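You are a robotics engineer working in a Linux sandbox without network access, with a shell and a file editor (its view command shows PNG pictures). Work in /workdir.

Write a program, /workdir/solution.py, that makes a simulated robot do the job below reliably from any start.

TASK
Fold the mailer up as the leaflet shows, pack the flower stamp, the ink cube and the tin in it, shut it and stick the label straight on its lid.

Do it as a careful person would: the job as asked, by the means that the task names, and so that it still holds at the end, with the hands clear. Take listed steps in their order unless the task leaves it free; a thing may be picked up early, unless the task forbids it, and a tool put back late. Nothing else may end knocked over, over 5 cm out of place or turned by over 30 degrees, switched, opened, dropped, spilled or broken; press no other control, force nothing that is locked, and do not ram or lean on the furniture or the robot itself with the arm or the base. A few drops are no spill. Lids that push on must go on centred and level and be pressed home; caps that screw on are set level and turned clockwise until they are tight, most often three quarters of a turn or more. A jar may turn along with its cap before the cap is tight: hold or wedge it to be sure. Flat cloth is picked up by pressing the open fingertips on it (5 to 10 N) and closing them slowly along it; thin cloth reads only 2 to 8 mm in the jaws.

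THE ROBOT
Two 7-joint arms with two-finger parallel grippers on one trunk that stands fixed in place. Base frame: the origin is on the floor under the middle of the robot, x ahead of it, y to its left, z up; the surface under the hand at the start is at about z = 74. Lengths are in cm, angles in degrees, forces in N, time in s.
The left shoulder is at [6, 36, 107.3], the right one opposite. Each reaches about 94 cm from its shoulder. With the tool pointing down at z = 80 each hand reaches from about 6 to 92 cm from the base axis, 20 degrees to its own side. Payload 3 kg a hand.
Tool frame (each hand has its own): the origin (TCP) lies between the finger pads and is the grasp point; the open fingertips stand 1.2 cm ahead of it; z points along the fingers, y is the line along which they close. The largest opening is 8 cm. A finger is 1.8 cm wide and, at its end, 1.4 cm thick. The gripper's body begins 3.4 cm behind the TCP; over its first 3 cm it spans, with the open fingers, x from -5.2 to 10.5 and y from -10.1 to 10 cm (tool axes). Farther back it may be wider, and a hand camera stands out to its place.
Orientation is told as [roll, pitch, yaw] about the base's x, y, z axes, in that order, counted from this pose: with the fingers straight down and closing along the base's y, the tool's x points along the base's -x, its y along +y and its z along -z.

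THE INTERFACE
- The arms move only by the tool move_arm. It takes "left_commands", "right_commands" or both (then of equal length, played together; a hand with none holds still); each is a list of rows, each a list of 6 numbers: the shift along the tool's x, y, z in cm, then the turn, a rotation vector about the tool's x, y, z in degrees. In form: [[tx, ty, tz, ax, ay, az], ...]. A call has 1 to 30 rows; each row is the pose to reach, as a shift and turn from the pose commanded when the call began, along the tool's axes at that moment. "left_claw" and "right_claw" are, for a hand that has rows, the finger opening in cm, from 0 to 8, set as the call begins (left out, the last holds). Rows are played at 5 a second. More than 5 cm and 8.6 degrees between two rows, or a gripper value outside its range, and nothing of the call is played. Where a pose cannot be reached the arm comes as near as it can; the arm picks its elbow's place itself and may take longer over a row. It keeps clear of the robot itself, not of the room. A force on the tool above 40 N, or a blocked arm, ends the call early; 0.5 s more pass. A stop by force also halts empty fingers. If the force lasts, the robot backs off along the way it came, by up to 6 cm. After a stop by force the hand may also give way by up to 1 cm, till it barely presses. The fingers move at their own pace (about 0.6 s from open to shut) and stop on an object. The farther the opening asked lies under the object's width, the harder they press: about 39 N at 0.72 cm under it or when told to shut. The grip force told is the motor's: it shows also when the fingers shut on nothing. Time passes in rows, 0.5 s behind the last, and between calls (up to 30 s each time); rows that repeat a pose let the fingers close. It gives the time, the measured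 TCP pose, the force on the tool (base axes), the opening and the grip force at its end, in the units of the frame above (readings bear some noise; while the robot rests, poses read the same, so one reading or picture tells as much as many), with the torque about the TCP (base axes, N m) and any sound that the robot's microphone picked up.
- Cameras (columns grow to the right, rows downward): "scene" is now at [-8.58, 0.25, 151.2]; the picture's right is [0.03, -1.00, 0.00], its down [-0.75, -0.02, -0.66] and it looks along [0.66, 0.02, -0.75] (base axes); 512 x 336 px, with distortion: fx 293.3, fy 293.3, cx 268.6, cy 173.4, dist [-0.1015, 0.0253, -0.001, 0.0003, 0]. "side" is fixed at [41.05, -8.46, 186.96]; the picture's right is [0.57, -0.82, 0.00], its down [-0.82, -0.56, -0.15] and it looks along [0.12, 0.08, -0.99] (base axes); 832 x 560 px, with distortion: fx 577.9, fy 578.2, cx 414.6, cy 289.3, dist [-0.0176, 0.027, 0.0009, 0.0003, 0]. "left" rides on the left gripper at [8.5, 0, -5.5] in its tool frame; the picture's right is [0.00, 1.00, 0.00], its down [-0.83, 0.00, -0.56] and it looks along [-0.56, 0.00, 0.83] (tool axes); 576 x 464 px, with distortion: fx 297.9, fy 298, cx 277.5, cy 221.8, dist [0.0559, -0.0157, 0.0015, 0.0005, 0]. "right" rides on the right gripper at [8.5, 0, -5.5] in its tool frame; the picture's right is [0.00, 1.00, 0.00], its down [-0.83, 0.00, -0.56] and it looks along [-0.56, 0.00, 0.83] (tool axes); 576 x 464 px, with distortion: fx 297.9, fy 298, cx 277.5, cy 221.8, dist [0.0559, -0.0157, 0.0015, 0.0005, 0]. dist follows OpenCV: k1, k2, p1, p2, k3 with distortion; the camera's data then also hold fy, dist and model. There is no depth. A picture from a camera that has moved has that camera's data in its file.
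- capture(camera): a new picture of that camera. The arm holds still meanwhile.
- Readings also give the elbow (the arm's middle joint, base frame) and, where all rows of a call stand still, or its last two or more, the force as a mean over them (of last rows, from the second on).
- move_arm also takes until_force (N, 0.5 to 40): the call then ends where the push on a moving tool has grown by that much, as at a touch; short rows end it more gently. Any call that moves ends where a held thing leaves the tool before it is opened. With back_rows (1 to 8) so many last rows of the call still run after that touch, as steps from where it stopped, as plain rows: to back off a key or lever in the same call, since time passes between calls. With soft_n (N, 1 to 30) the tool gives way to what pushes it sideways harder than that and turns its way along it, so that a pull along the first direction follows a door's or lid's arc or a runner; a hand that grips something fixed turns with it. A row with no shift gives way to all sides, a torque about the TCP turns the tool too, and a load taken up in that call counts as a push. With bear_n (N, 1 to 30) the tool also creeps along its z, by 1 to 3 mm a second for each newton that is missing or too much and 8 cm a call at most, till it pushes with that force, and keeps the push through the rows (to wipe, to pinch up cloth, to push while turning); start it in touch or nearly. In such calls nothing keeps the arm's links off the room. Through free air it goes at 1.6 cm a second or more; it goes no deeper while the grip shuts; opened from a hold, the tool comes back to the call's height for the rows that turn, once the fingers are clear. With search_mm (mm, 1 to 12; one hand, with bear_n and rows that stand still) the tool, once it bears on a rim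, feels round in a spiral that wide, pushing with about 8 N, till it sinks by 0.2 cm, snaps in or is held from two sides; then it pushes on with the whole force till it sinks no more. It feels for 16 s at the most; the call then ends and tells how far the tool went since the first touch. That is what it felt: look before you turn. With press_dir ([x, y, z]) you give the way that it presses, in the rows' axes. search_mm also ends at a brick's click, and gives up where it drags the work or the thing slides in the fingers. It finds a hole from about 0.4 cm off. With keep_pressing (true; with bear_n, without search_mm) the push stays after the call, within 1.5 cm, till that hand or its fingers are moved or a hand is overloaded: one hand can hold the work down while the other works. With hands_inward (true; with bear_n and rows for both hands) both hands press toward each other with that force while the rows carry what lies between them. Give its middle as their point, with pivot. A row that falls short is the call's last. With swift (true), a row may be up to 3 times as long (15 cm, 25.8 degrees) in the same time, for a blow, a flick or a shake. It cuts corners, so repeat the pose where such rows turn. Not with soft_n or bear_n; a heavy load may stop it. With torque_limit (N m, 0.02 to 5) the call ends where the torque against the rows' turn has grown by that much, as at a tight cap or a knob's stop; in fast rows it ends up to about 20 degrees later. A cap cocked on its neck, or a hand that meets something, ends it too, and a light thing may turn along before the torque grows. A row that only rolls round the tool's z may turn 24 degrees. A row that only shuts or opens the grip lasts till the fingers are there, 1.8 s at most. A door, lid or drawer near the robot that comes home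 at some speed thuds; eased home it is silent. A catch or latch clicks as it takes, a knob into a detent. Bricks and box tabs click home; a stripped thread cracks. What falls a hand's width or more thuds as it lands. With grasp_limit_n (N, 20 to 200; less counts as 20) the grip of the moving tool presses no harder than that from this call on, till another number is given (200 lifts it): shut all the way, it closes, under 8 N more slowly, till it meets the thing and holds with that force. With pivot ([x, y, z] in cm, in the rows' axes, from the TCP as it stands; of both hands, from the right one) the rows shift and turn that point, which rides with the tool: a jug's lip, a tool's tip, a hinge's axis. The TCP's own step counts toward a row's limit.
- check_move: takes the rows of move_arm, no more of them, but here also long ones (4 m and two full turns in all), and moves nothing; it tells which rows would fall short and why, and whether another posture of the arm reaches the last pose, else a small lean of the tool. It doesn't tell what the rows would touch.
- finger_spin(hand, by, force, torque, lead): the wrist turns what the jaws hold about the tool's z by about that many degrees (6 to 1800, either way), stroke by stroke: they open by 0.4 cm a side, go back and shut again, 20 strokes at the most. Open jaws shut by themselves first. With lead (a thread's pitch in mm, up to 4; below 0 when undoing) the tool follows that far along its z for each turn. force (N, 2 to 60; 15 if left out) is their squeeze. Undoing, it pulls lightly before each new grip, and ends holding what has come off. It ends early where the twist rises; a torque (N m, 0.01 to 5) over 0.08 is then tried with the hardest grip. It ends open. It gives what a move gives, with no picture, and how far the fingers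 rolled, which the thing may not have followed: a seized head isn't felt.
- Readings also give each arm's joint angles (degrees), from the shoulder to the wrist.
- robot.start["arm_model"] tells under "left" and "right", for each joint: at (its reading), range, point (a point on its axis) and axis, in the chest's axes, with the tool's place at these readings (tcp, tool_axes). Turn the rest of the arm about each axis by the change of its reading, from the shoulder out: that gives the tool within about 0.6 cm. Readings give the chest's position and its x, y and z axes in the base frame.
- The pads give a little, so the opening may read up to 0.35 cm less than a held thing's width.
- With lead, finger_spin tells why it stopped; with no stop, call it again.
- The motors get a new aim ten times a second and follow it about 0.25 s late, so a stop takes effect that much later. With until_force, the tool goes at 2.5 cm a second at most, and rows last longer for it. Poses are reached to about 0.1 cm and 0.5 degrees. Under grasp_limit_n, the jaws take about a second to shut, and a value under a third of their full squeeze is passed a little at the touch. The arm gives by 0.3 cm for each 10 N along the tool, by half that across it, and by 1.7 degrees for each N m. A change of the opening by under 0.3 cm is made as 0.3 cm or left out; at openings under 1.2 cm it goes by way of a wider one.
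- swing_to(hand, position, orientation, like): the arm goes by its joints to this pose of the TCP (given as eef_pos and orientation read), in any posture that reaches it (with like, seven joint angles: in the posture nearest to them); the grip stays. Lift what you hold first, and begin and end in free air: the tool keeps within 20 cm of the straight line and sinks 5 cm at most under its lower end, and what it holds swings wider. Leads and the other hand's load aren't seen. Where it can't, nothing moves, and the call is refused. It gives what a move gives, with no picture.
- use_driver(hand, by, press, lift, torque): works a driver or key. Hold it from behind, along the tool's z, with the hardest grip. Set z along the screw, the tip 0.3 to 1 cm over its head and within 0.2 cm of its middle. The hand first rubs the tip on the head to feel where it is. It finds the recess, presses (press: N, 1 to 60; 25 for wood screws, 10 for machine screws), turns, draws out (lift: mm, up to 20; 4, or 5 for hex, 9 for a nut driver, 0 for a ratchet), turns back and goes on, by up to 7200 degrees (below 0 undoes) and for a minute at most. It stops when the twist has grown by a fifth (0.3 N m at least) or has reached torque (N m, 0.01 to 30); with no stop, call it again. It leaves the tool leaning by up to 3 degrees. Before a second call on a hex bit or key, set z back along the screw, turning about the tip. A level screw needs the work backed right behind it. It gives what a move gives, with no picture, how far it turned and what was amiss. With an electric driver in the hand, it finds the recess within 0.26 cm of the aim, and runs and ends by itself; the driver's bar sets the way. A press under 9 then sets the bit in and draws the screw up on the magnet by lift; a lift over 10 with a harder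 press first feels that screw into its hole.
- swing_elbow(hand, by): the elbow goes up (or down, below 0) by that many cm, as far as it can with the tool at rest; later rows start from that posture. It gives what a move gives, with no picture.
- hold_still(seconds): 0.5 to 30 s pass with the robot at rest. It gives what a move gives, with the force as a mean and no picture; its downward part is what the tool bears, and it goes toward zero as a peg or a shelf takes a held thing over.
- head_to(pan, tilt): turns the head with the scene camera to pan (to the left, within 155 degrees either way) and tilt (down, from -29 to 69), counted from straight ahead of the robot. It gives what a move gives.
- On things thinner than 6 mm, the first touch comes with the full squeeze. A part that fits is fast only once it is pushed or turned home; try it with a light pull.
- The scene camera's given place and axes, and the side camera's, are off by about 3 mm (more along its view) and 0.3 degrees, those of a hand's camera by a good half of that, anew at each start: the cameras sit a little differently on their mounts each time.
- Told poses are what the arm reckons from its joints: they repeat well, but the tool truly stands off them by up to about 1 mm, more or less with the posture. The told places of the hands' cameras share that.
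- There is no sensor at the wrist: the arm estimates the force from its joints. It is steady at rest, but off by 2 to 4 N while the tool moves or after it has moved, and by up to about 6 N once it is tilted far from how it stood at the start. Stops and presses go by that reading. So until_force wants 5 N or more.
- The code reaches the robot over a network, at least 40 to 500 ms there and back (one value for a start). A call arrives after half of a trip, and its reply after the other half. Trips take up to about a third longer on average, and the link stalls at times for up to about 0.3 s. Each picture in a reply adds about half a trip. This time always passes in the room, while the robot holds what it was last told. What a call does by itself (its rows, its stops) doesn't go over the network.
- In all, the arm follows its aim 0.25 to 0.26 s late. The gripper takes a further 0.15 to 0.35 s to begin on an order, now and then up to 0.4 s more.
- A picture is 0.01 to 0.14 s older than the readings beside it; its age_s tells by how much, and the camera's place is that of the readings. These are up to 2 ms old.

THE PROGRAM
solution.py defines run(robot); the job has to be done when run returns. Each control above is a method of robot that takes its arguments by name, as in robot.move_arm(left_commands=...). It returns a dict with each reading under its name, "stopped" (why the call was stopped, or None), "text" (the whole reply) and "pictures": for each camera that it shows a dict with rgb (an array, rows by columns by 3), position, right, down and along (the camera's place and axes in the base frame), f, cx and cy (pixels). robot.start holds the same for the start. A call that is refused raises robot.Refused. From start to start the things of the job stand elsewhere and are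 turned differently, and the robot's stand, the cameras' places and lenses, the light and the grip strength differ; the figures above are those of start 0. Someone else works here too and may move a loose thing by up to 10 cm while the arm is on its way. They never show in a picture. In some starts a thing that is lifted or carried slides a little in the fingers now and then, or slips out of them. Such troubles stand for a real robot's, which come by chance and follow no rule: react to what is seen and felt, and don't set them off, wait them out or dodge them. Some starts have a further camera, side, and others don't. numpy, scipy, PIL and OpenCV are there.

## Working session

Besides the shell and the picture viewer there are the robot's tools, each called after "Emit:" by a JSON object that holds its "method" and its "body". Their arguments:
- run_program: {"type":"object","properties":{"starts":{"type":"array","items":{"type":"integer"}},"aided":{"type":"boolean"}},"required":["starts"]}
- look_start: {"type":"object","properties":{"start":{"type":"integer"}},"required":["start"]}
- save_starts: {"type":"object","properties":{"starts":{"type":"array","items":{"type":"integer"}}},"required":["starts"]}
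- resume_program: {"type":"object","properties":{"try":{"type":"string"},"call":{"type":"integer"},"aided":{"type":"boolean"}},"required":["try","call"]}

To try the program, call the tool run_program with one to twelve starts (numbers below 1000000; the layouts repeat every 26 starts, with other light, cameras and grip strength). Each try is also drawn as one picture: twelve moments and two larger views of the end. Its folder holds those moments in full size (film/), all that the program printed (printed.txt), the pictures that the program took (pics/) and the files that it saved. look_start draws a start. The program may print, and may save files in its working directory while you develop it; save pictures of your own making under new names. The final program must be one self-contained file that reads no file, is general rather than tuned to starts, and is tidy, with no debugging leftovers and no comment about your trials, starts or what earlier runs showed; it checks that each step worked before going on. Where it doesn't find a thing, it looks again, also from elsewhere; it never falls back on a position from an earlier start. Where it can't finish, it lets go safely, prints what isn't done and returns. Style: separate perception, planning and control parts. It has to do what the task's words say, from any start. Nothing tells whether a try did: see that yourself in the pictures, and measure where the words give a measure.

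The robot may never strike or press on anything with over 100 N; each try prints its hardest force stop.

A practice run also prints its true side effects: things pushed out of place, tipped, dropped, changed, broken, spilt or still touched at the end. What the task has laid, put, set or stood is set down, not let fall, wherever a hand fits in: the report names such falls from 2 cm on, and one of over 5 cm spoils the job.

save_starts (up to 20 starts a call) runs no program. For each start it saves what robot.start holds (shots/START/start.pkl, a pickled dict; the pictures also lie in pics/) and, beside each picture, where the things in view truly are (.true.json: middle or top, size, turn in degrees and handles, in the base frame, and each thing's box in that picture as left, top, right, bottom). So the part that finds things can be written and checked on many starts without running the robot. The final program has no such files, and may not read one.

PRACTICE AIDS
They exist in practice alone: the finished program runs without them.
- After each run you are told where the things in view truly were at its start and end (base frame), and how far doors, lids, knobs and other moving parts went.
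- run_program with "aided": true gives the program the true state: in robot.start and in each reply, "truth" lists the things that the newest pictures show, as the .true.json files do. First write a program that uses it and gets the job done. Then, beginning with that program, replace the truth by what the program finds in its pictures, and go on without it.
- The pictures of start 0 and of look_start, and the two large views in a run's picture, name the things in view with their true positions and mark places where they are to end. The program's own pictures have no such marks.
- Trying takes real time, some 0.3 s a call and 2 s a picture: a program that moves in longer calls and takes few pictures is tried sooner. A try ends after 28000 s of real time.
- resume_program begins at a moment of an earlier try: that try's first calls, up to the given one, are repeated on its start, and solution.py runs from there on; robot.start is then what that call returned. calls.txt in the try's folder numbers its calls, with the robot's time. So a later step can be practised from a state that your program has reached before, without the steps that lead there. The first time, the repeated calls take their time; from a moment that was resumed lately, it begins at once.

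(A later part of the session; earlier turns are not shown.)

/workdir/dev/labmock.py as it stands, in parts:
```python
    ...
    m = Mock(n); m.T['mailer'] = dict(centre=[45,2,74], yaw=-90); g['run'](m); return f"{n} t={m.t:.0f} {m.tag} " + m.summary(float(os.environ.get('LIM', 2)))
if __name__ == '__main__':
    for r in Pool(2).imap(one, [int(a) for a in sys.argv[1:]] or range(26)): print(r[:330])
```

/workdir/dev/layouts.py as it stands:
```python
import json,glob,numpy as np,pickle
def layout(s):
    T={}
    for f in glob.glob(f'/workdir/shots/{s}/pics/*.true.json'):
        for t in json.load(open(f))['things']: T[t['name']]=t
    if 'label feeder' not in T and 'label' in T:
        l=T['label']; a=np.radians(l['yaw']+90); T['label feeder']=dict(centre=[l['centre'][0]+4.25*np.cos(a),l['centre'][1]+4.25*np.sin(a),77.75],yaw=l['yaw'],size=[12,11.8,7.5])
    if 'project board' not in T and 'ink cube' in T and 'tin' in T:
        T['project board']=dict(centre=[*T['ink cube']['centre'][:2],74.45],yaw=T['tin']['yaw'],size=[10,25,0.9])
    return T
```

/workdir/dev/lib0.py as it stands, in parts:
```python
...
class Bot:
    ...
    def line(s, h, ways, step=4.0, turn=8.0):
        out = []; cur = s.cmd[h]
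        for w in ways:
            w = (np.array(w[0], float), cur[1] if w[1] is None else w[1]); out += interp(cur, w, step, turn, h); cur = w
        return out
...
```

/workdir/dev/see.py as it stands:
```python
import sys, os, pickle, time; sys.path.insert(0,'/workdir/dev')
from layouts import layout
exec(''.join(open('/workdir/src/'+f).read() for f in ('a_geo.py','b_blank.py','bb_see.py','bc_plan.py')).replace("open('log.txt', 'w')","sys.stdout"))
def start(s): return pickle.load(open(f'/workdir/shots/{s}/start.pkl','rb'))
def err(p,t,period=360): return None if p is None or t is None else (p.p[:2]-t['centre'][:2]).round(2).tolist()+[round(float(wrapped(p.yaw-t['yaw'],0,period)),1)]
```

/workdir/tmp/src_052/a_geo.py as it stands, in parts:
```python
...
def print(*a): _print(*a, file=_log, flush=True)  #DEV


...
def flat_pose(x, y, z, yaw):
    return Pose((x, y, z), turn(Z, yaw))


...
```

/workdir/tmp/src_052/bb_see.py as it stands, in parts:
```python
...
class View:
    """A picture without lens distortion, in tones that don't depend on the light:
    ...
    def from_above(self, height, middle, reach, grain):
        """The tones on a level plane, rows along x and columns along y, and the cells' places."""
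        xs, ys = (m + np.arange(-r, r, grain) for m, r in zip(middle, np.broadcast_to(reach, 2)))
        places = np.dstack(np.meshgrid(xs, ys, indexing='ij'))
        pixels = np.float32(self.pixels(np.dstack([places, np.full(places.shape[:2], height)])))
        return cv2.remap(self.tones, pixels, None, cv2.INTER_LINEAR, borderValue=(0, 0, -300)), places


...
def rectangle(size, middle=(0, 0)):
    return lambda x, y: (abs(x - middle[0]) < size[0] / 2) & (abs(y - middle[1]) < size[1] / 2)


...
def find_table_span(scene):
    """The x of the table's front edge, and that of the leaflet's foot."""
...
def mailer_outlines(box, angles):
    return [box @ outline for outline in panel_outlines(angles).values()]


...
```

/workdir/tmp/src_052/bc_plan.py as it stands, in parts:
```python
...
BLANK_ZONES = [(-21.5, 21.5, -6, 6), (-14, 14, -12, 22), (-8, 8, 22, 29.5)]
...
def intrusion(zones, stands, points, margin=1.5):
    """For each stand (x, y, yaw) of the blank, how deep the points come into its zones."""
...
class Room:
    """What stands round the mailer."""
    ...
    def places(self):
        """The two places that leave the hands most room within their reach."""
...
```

View /workdir/runs/053_start1/film.png

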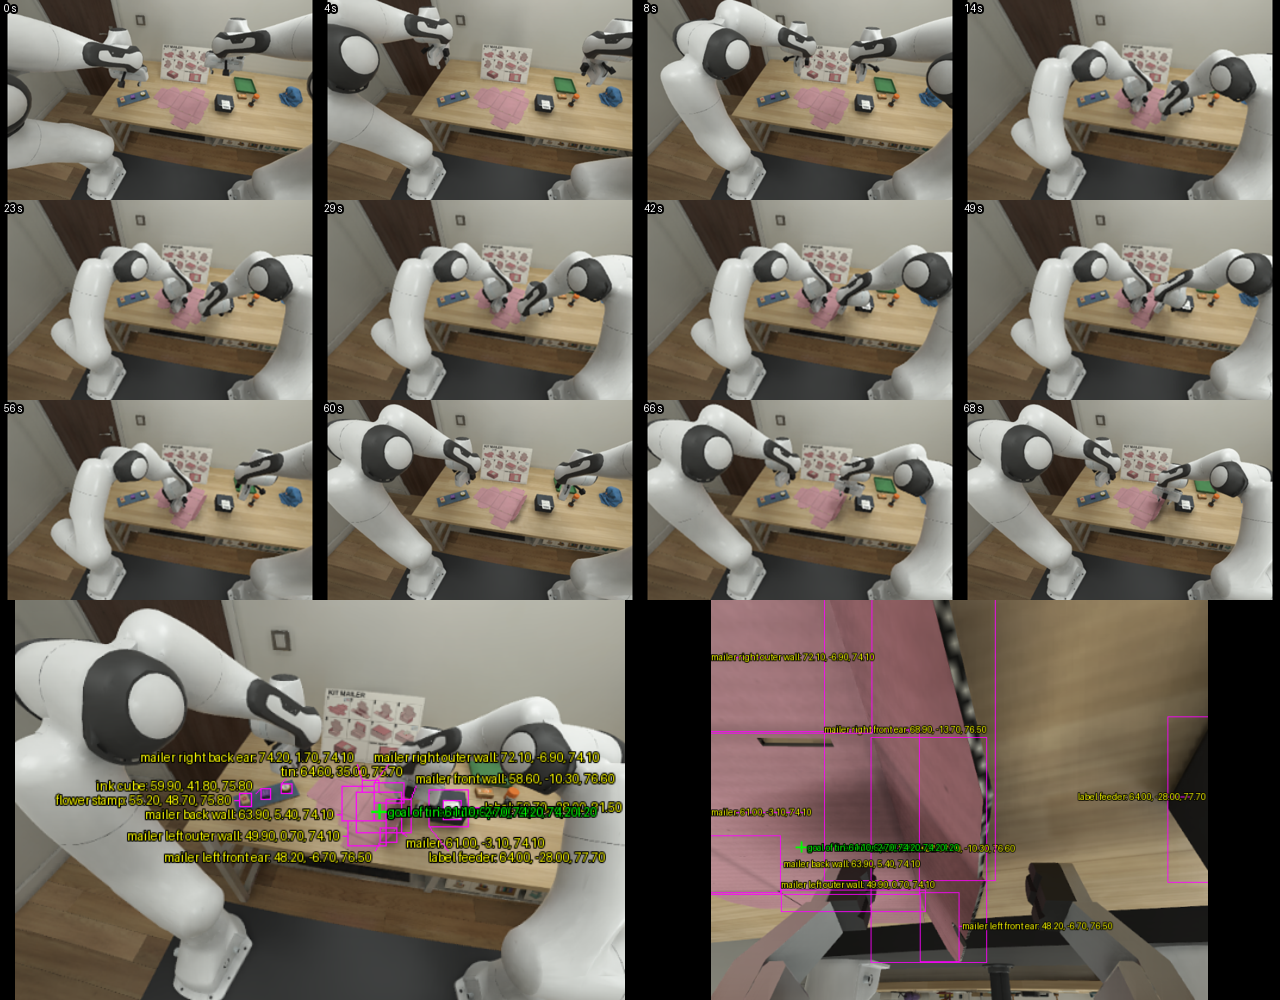

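```bash
cd /workdir && grep -n -i -l "drag" dev/*.py runs/*/solution.py | head -20; for r in 001 002 003 004 005 006; do ls -d runs/${r}_*; done; grep -n -i -B1 -A12 "def drag" dev/*.py | head -60
```

```text
runs/003_start4
runs/004_start4
runs/005_start4
runs/006_start4ls: cannot access 'runs/001_*': No such file or directory
ls: cannot access 'runs/002_*': No such file or directory
```

```bash
cd /workdir && ls runs | head -12 | tr '\n' ' '; head -c 2500 dev/e1.py; for f in runs/003_start4 runs/004_start4; do cat $f/printed.txt | cut -c1-170 | head -20; done
```

```text
003_start4 004_start4 005_start4 006_start4 007_start4 008_start5 009_start5 010_start5 011_start19 011_start4 012_start23 012_start4 def look_at(b, h, target, along, up_x, dist, name):
    # place hand camera at dist from target looking along 'along'
    z = unit(along); down = unit(np.array(up_x, float) - z * (np.array(up_x) @ z)); right = np.cross(down, z)
    C = np.column_stack([right, down, z]); Ct = np.column_stack([[0,1,0], [-0.827,0,-0.5623], [-0.5623,0,0.827]])
    R = Rot.from_matrix(C @ Ct.T).as_matrix(); p = np.array(target) - z * dist - R @ np.array([8.5, 0, -5.5])
    b.go(h, p, R); b.note(name); b.shot(h, name)
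def run(robot):
    b = Bot(robot)
    print(type(robot.start.get('truth')), list(things(robot.start)))
    T = things(robot.start)
    r = b.go('left', [45, 45, 110], R0)
    print(r.keys(), list(r['pictures'])); print(r['text']); print(r.get('truth'))
    m = np.array(T['mailer']['centre'])
    look_at(b, 'right', m + [7, 0, 0], [0.0, 0, -1], [1, 0, 0], 38, 'mailer_all')
    look_at(b, 'right', m + [0, -10, 0], [0.0, 0, -1], [1, 0, 0], 20, 'mailer_r')
    look_at(b, 'right', m + [20, -3, 0], [0.0, 0, -1], [1, 0, 0], 22, 'mailer_lid')
    look_at(b, 'right', m + [-6, 3, 0], [0.0, 0, -1], [1, 0, 0], 20, 'mailer_front')
    look_at(b, 'right', [92, -12, 88], [1, 0, -0.6], [1, 0, 1], 24, 'leaf')
    b.go('right', [55, -35, 105], R0)
    l = np.array(T['label']['centre'])
    look_at(b, 'right', l, [0.5, 0, -1], [1, 0, 0], 20, 'label1')
    look_at(b, 'right', l, [1, 0, -0.6], [1, 0, 1], 20, 'label2')
    b.go('right', [50, -25, 105], R0)
    b.go('left', [50, 10, 100], R0)
    look_at(b, 'right', [50, 10, 102], [0, 1, -0.3], [0, 0, 1], 28, 'hand1')
    b.go('left', [50, 10, 100], Rz(-90) @ R0)
    b.shot('right', 'hand2')
    b.shot('side', 'side'); b.shot('scene', 'scene')
<class 'list'> ['mailer', 'flower stamp', 'mailer inside', 'ink cube', 'tin', 'label', 'project board', 'mailer right wall top', 'mailer right inner wall', 'mailer right 
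dict_keys(['stopped', 'text', 't', 'left_eef_pos', 'left_orientation', 'left_wrist_force', 'left_torque', 'left_gripper_width', 'left_finger_force', 'left_joint angles', 
t: 2.1
left_eef_pos: [45.01, 44.98, 109.97]
left_orientation: [-0.1, -0.1, -0.1]
left_wrist_force: [2.0, 0.7, 0.9]
left_torque: [-0.02, 0.2, 0.04]
left_gripper_width: 8.01
left_finger_force: 0.0
left_joint angles: [-3.1, -27.7, -8.9, 141.9, -4.4, 65.5, -9.3]
left_elbow: [-1.49, 36.89, 139.1]
right_eef_pos: [54.05, -25.9, 103.28]
right_orientation: [-0.1, 0.0, 0.1]
right_wrist_force: [-0.3, 2.5, -0.1]
right_torque: [-0.17, -0.03, 0.08]
right_gripper_width: 8.01
right_finger_force: 0.0
right_joint angles: [6.0, -7.2, 5.7, 132.8, 0.8, 54.3, 11.2]
right_elbow: [10.1, -34.71, 139.7]
left joints allow a turn about the tool's z of: [250.0, -190.0]cat: runs/003_start4/printed.txt: No such file or directory
```

```bash
cd /workdir && grep -n -i -E "slid|slide|drag|push" dev/e2.py dev/e3.py | head; head -c 1800 dev/e2.py; cat runs/004_start4/log.txt 2>/dev/null | cut -c1-150 | head -24
```

```text
def run(robot):
    b = Bot(robot)
    c, M = mframe(b); W = lambda x, y, z=0: c + M @ np.array([x, y, z]); ex, ey, ez = M.T
    RL = rotv(ex, -15) @ framex([0, 0, -1], ey); RR = framex([0, 0, -1], -ey)
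    b.via('right', [(W(-4, -15, 25), RR), (W(-4, -13.5, 2), RR)], 0); b.note('above')
    b.via('left', [(W(-2, 14, 15), RL), (W(-2, 4, 2.5), RL)], 0)
    b.go('left', W(-2, 4, 0.5), step=0.25, until_force=6); b.note('touchL')
    b.play({'left': [b.cmd['left']] * 5}, bear_n=12, keep_pressing=True); b.note('hold')
    b.go('right', W(-4, -13.5, 0.5), step=0.2, until_force=6); b.note('touchR')
    z = b.pose('right')[0][2] - 74
    for x in np.arange(13.2, 12.2, -0.1):
        b.go('right', W(-4, -x, z)); b.note(f'x{x:.1f}', ['right']); st(b)
        if b.force('right') @ -ey > 7: break
    for dz in (0.1, 0.2, 0.4, 0.8, 1.2, 2, 3):
        b.go('right', W(-4, -x + (6.15 - np.sqrt(6.15**2 - dz**2)), z + dz), step=0.3); b.note(f'dz{dz}', ['right']); st(b)
    b.shot('left', 'l'); b.shot('right', 'r')
```

```bash
cd /workdir && cat > dev/plan.py <<'E'
from see import *
def room(s):
    T=layout(s); v=View(start(s)['pictures']['scene'])
    b=T['project board']; l=T['label']
    return T, Room(*find_table_span(v), flat_pose(*b['centre'][:2],74.9,b['yaw']), flat_pose(*l['centre'],l['yaw'])), flat_pose(*T['mailer']['centre'][:2],74,T['mailer']['yaw'])
def draw(s, T, r, boxes, k=2.6):
    im=np.full((int(80*k),int(115*k),3),255,np.uint8)
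    px=lambda P: np.int32(np.column_stack([(58-np.asarray(P)[:,1])*k,(98-np.asarray(P)[:,0])*k]))
    for b,c in boxes:
        for o in mailer_outlines(b,{}): cv2.polylines(im,[px(o)],True,c,1)
    for pts,c in ((r.board,(200,80,0)),(r.feeder,(0,0,0))): cv2.polylines(im,[cv2.convexHull(px(pts))],True,c,2)
    for x in (r.edge,r.leaflet): cv2.polylines(im,[px([(x,58),(x,-57)])],False,(0,140,0),1)
    cv2.putText(im,f'{s}',(3,14),0,0.5,(0,0,0),1); cv2.rectangle(im,(0,0),im.shape[1::-1],(128,128,128))
    return im
def sheet(ims,name,n=5):
    ims=ims+[np.zeros_like(ims[0])]*(-len(ims)%n); cv2.imwrite(name,np.vstack([np.hstack(ims[i:i+n]) for i in range(0,len(ims),n)]))
if __name__=='__main__':
    ims=[]
    for s in range(26):
        T,r,b=room(s); P=r.places(); ims.append(draw(s,T,r,[(b,(0,0,255)),(P[0],(190,190,190))]))
        print(s,f'edge {r.edge} leaf {r.leaflet}',b.p[:2],round(b.yaw),P[0].p[:2],P[1].p[:2],np.round(r.costs,1),'board in',intrusion(BLANK_ZONES,[(*b.p[:2],b.yaw)],r.board,0).round(1))
    sheet(ims,'/workdir/tmp/a.png')
E
cd dev && OMP_NUM_THREADS=1 python3 plan.py
```

```text
0 edge 39.0 leaf 89.5 [57.5 -1.6] -125 [46. -3.] [47.   4.5] [0.  0.1] board in [0.]
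1 edge 39.0 leaf 89.5 [60.8 -3.3] -19 [46.   2.5] [47.  11.5] [0.3 1.1] board in [0.]
2 edge 34.0 leaf 83.5 [51.3  3.3] -80 [46. -3.] [47.   5.5] [0.  0.2] board in [0.]
3 edge 37.5 leaf 85.0 [59.7 -8.3] -177 [45.5 -9.5] [46.5 -2. ] [0.5 0.1] board in [0.]
4 edge 38.0 leaf 89.0 [54.6 -9.7] -95 [ 45.5 -10. ] [46.  1.] [0.6 0. ] board in [0.]
5 edge 34.0 leaf 86.0 [ 54.8 -21.4] -13 [43.  -9.5] [47.  -0.5] [0.6 0. ] board in [0.]
6 edge 38.0 leaf 79.0 [49.6  0.3] -91 [45.5 -2.5] [45.5 10. ] [0.  0.9] board in [0.]
7 edge 24.0 leaf 75.5 [40.9  0.2] -105 [41.5  1. ] [47.  11.5] [0.6 1.5] board in [0.]
8 edge 33.5 leaf 83.5 [49.5 -3.4] -72 [43.5 -8.5] [47.   2.5] [0.5 0. ] board in [0.]
9 edge 27.5 leaf 78.0 [43.2  7.6] -64 [45.   1.5] [44.5 11. ] [1.  1.3] board in [2.1]
10 edge 38.5 leaf 87.0 [54.7  5.3] -77 [46. -3.] [46.5  1. ] [0. 0.] board in [0.]
11 edge 28.5 leaf 80.0 [43.7 -7. ] -127 [41.5 -8. ] [47.  -1.5] [0.8 0.1] board in [0.4]
12 edge 28.0 leaf 78.0 [49.5  3.7] 138 [44.  -2.5] [45.  8.] [0.1 0.6] board in [0.]
13 edge 28.0 leaf 78.5 [44.7 11.9] -105 [43.5 10. ] [50.  16.5] [1.8 7. ] board in [0.]
14 edge 29.0 leaf 80.0 [44.8 -5.2] -59 [45.  -4.5] [46.   4.5] [0.  0.2] board in [0.]
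15 edge 38.5 leaf 88.5 [50.8 -3.1] -69 [46. -3.] [46.  1.] [0. 0.] board in [0.]
16 edge 23.5 leaf 73.5 [41.3  7.2] -102 [41.   3.5] [46.  16.5] [14.3  4.6] board in [0.]
17 edge 38.5 leaf 88.5 [56.3 11.9] -147 [46. -3.] [46.5  1.5] [0. 0.] board in [0.]
18 edge 34.0 leaf 85.5 [47.8  5.1] -96 [42. -3.] [43.5 10.5] [0.3 1.3] board in [3.5]
19 edge 23.0 leaf 72.0 [41.1 -3.2] -81 [41.  1.] [45.5  6.5] [16.3  0.5] board in [0.]
20 edge 28.5 leaf 78.0 [44.2 -1.1] -26 [42.5 -1.5] [47. 10.] [0.3 0.9] board in [0.]
21 edge 33.5 leaf 82.5 [49.6 -4.2] -116 [44.  0.] [47.  9.] [0.2 0.6] board in [0.]
22 edge 44.5 leaf 97.0 [56.2 -0.7] -118 [50.5 -9.5] [51.  1.] [5.8 5.5] board in [3.]
23 edge 23.5 leaf 75.0 [40.3  1.4] -90 [43.  8.] [44.5 16. ] [12.1  6.1] board in [0.]
24 edge 32.5 leaf 83.5 [ 54.4 -13.2] -32 [ 44.5 -12. ] [43.5 -2.5] [6.1 0.7] board in [0.]
25 edge 33.0 leaf 84.5 [50.1 -3.6] -84 [46.  -4.5] [46.5  2. ] [0. 0.] board in [0.]
```

View /workdir/tmp/a.png

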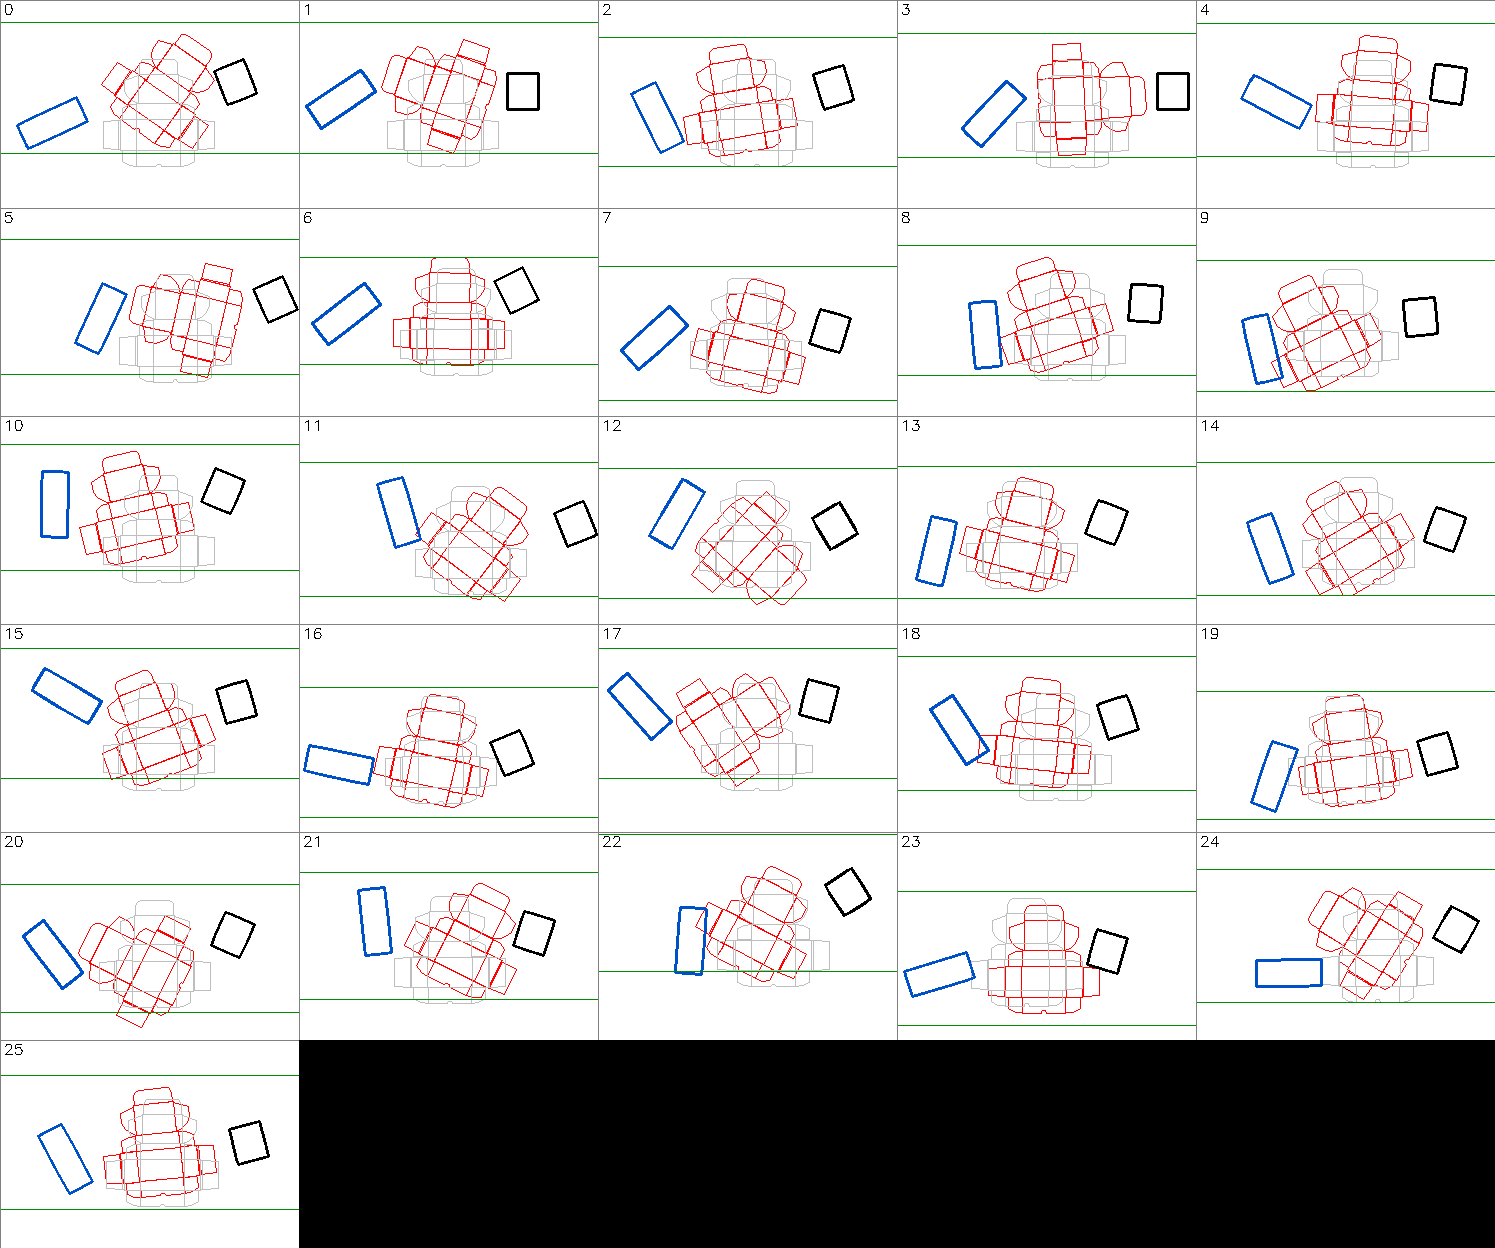

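```bash
cd /workdir/dev && cat > /tmp/q.py <<'E'
from see import *
ims=[]
for s in (6,22,19):
    v=View(start(s)['pictures']['scene']); t=v.tones; v.tones=v.rgb
    im,pl=v.from_above(74,(60,0),(45,50),0.22); im=np.ascontiguousarray(np.uint8(np.clip(im,0,255))[::-1,::-1,::-1]); v.tones=t
    for x in range(20,105,10): r=int((105-x)/0.22); cv2.line(im,(0,r),(25,r),(0,255,0)); cv2.putText(im,str(x),(27,r+4),0,0.4,(0,255,0))
    ims.append(im); print(find_table_span(v), {k:(t['centre'],t.get('size')) for k,t in layout(s).items() if 'mailer' not in k and k not in ('tin','ink cube','flower stamp','label')})
cv2.imwrite('/workdir/tmp/a.png',np.hstack(ims))
E
PYTHONPATH=. python3 /tmp/q.py
```

```text
Traceback (most recent call last):
  File "/tmp/q.py", line 1, in <module>
    from see import *
  File "/workdir/dev/see.py", line 3, in <module>
    exec(''.join(open('/workdir/src/'+f).read() for f in ('a_geo.py','b_blank.py','bb_see.py','bc_plan.py')).replace("open('log.txt', 'w')","sys.stdout"))
    ~~~~^^^^^^^^^^^^^^^^^^^^^^^^^^^^^^^^^^^^^^^^^^^^^^^^^^^^^^^^^^^^^^^^^^^^^^^^^^^^^^^^^^^^^^^^^^^^^^^^^^^^^^^^^^^^^^^^^^^^^^^^^^^^^^^^^^^^^^^^^^^^^^^^^^
  File "<string>", line 5, in <module>
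ModuleNotFoundError: No module named 'cv2'
```

View /workdir/tmp/a.png

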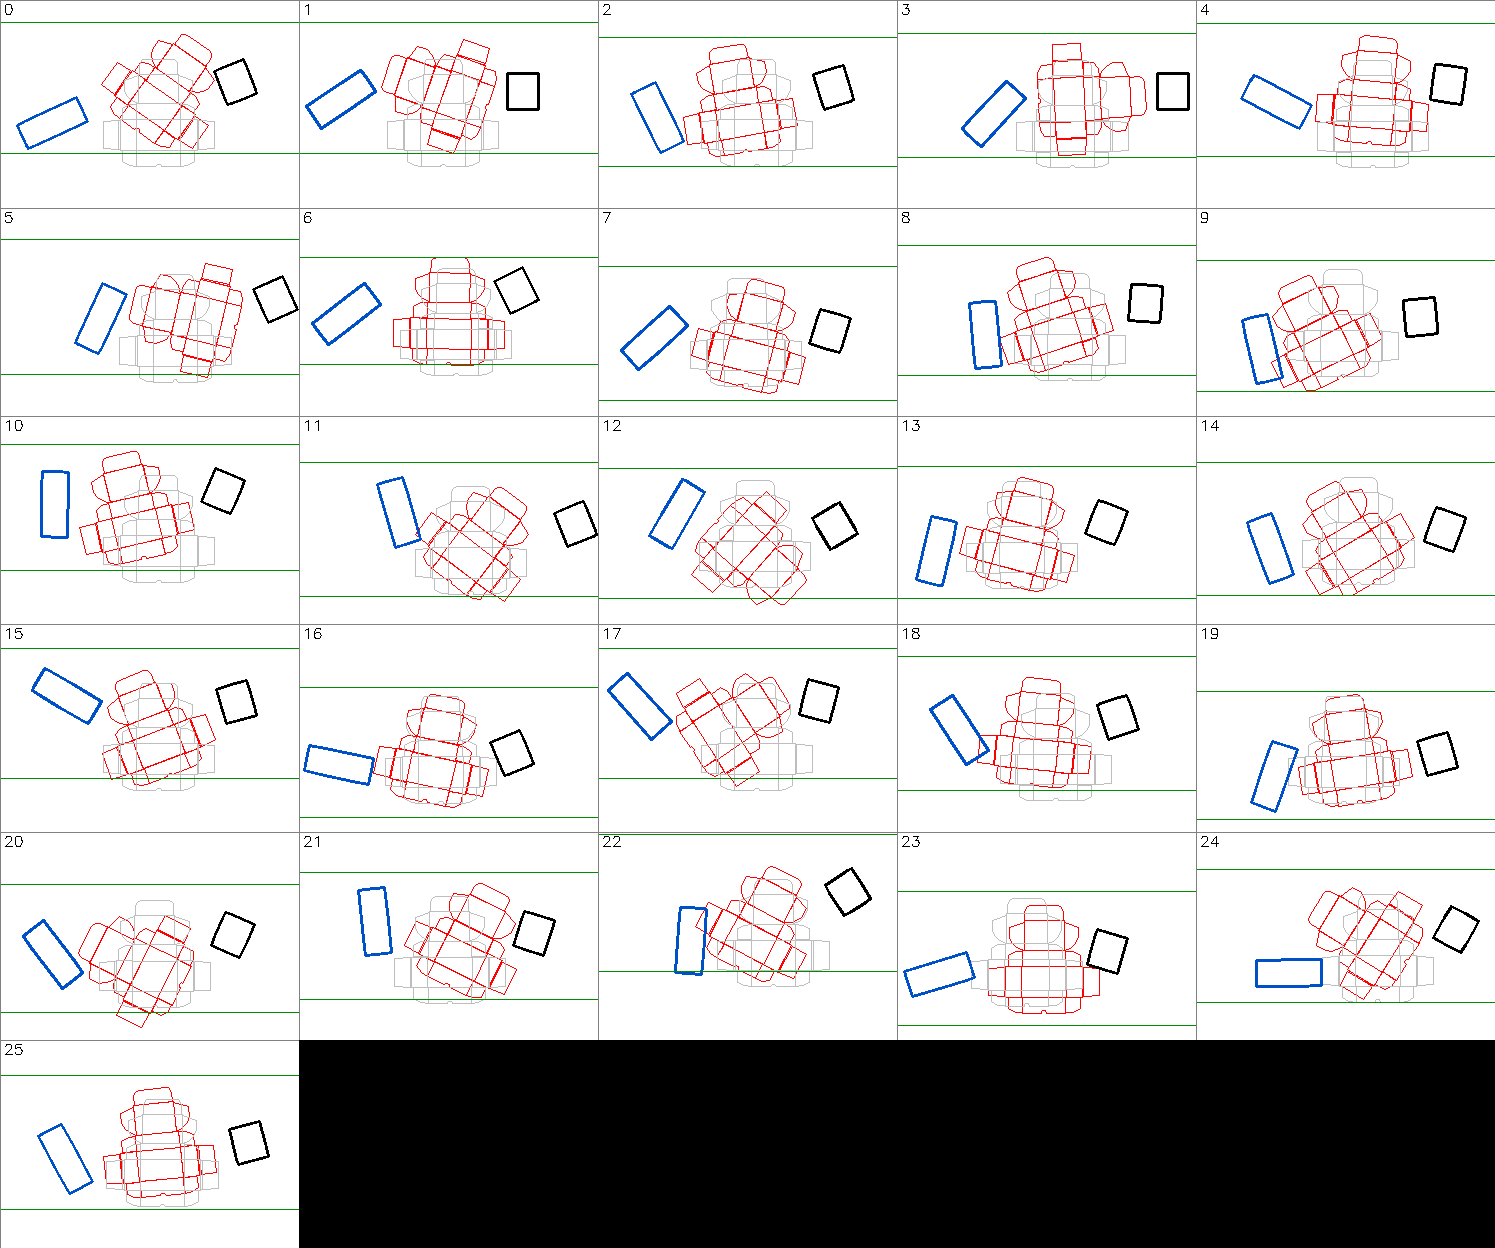

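```bash
cd /workdir/dev && cp /tmp/q.py q.py && python3 q.py
```

```text
(np.float64(38.0), np.float64(79.0)) {'project board': ([57.2, 39.7, 74.4], [10.0, 25.0, 0.9]), 'label feeder': ([np.float64(67.08677772780057), np.float64(-25.270540376106926), 77.75], [12, 11.8, 7.5])}
(np.float64(44.5), np.float64(97.0)) {'project board': ([56.2, 22.2, 74.6], [10.0, 25.0, 0.9]), 'label feeder': ([np.float64(75.66434991376805), np.float64(-37.58528410118613), 77.75], [12, 11.8, 7.5])}
(np.float64(23.0), np.float64(72.0)) {'project board': ([39.5, 27.9, 74.4], [10.0, 25.0, 0.9]), 'label feeder': ([48.9, -34.6, 77.7], [12.0, 11.8, 7.5])}
```

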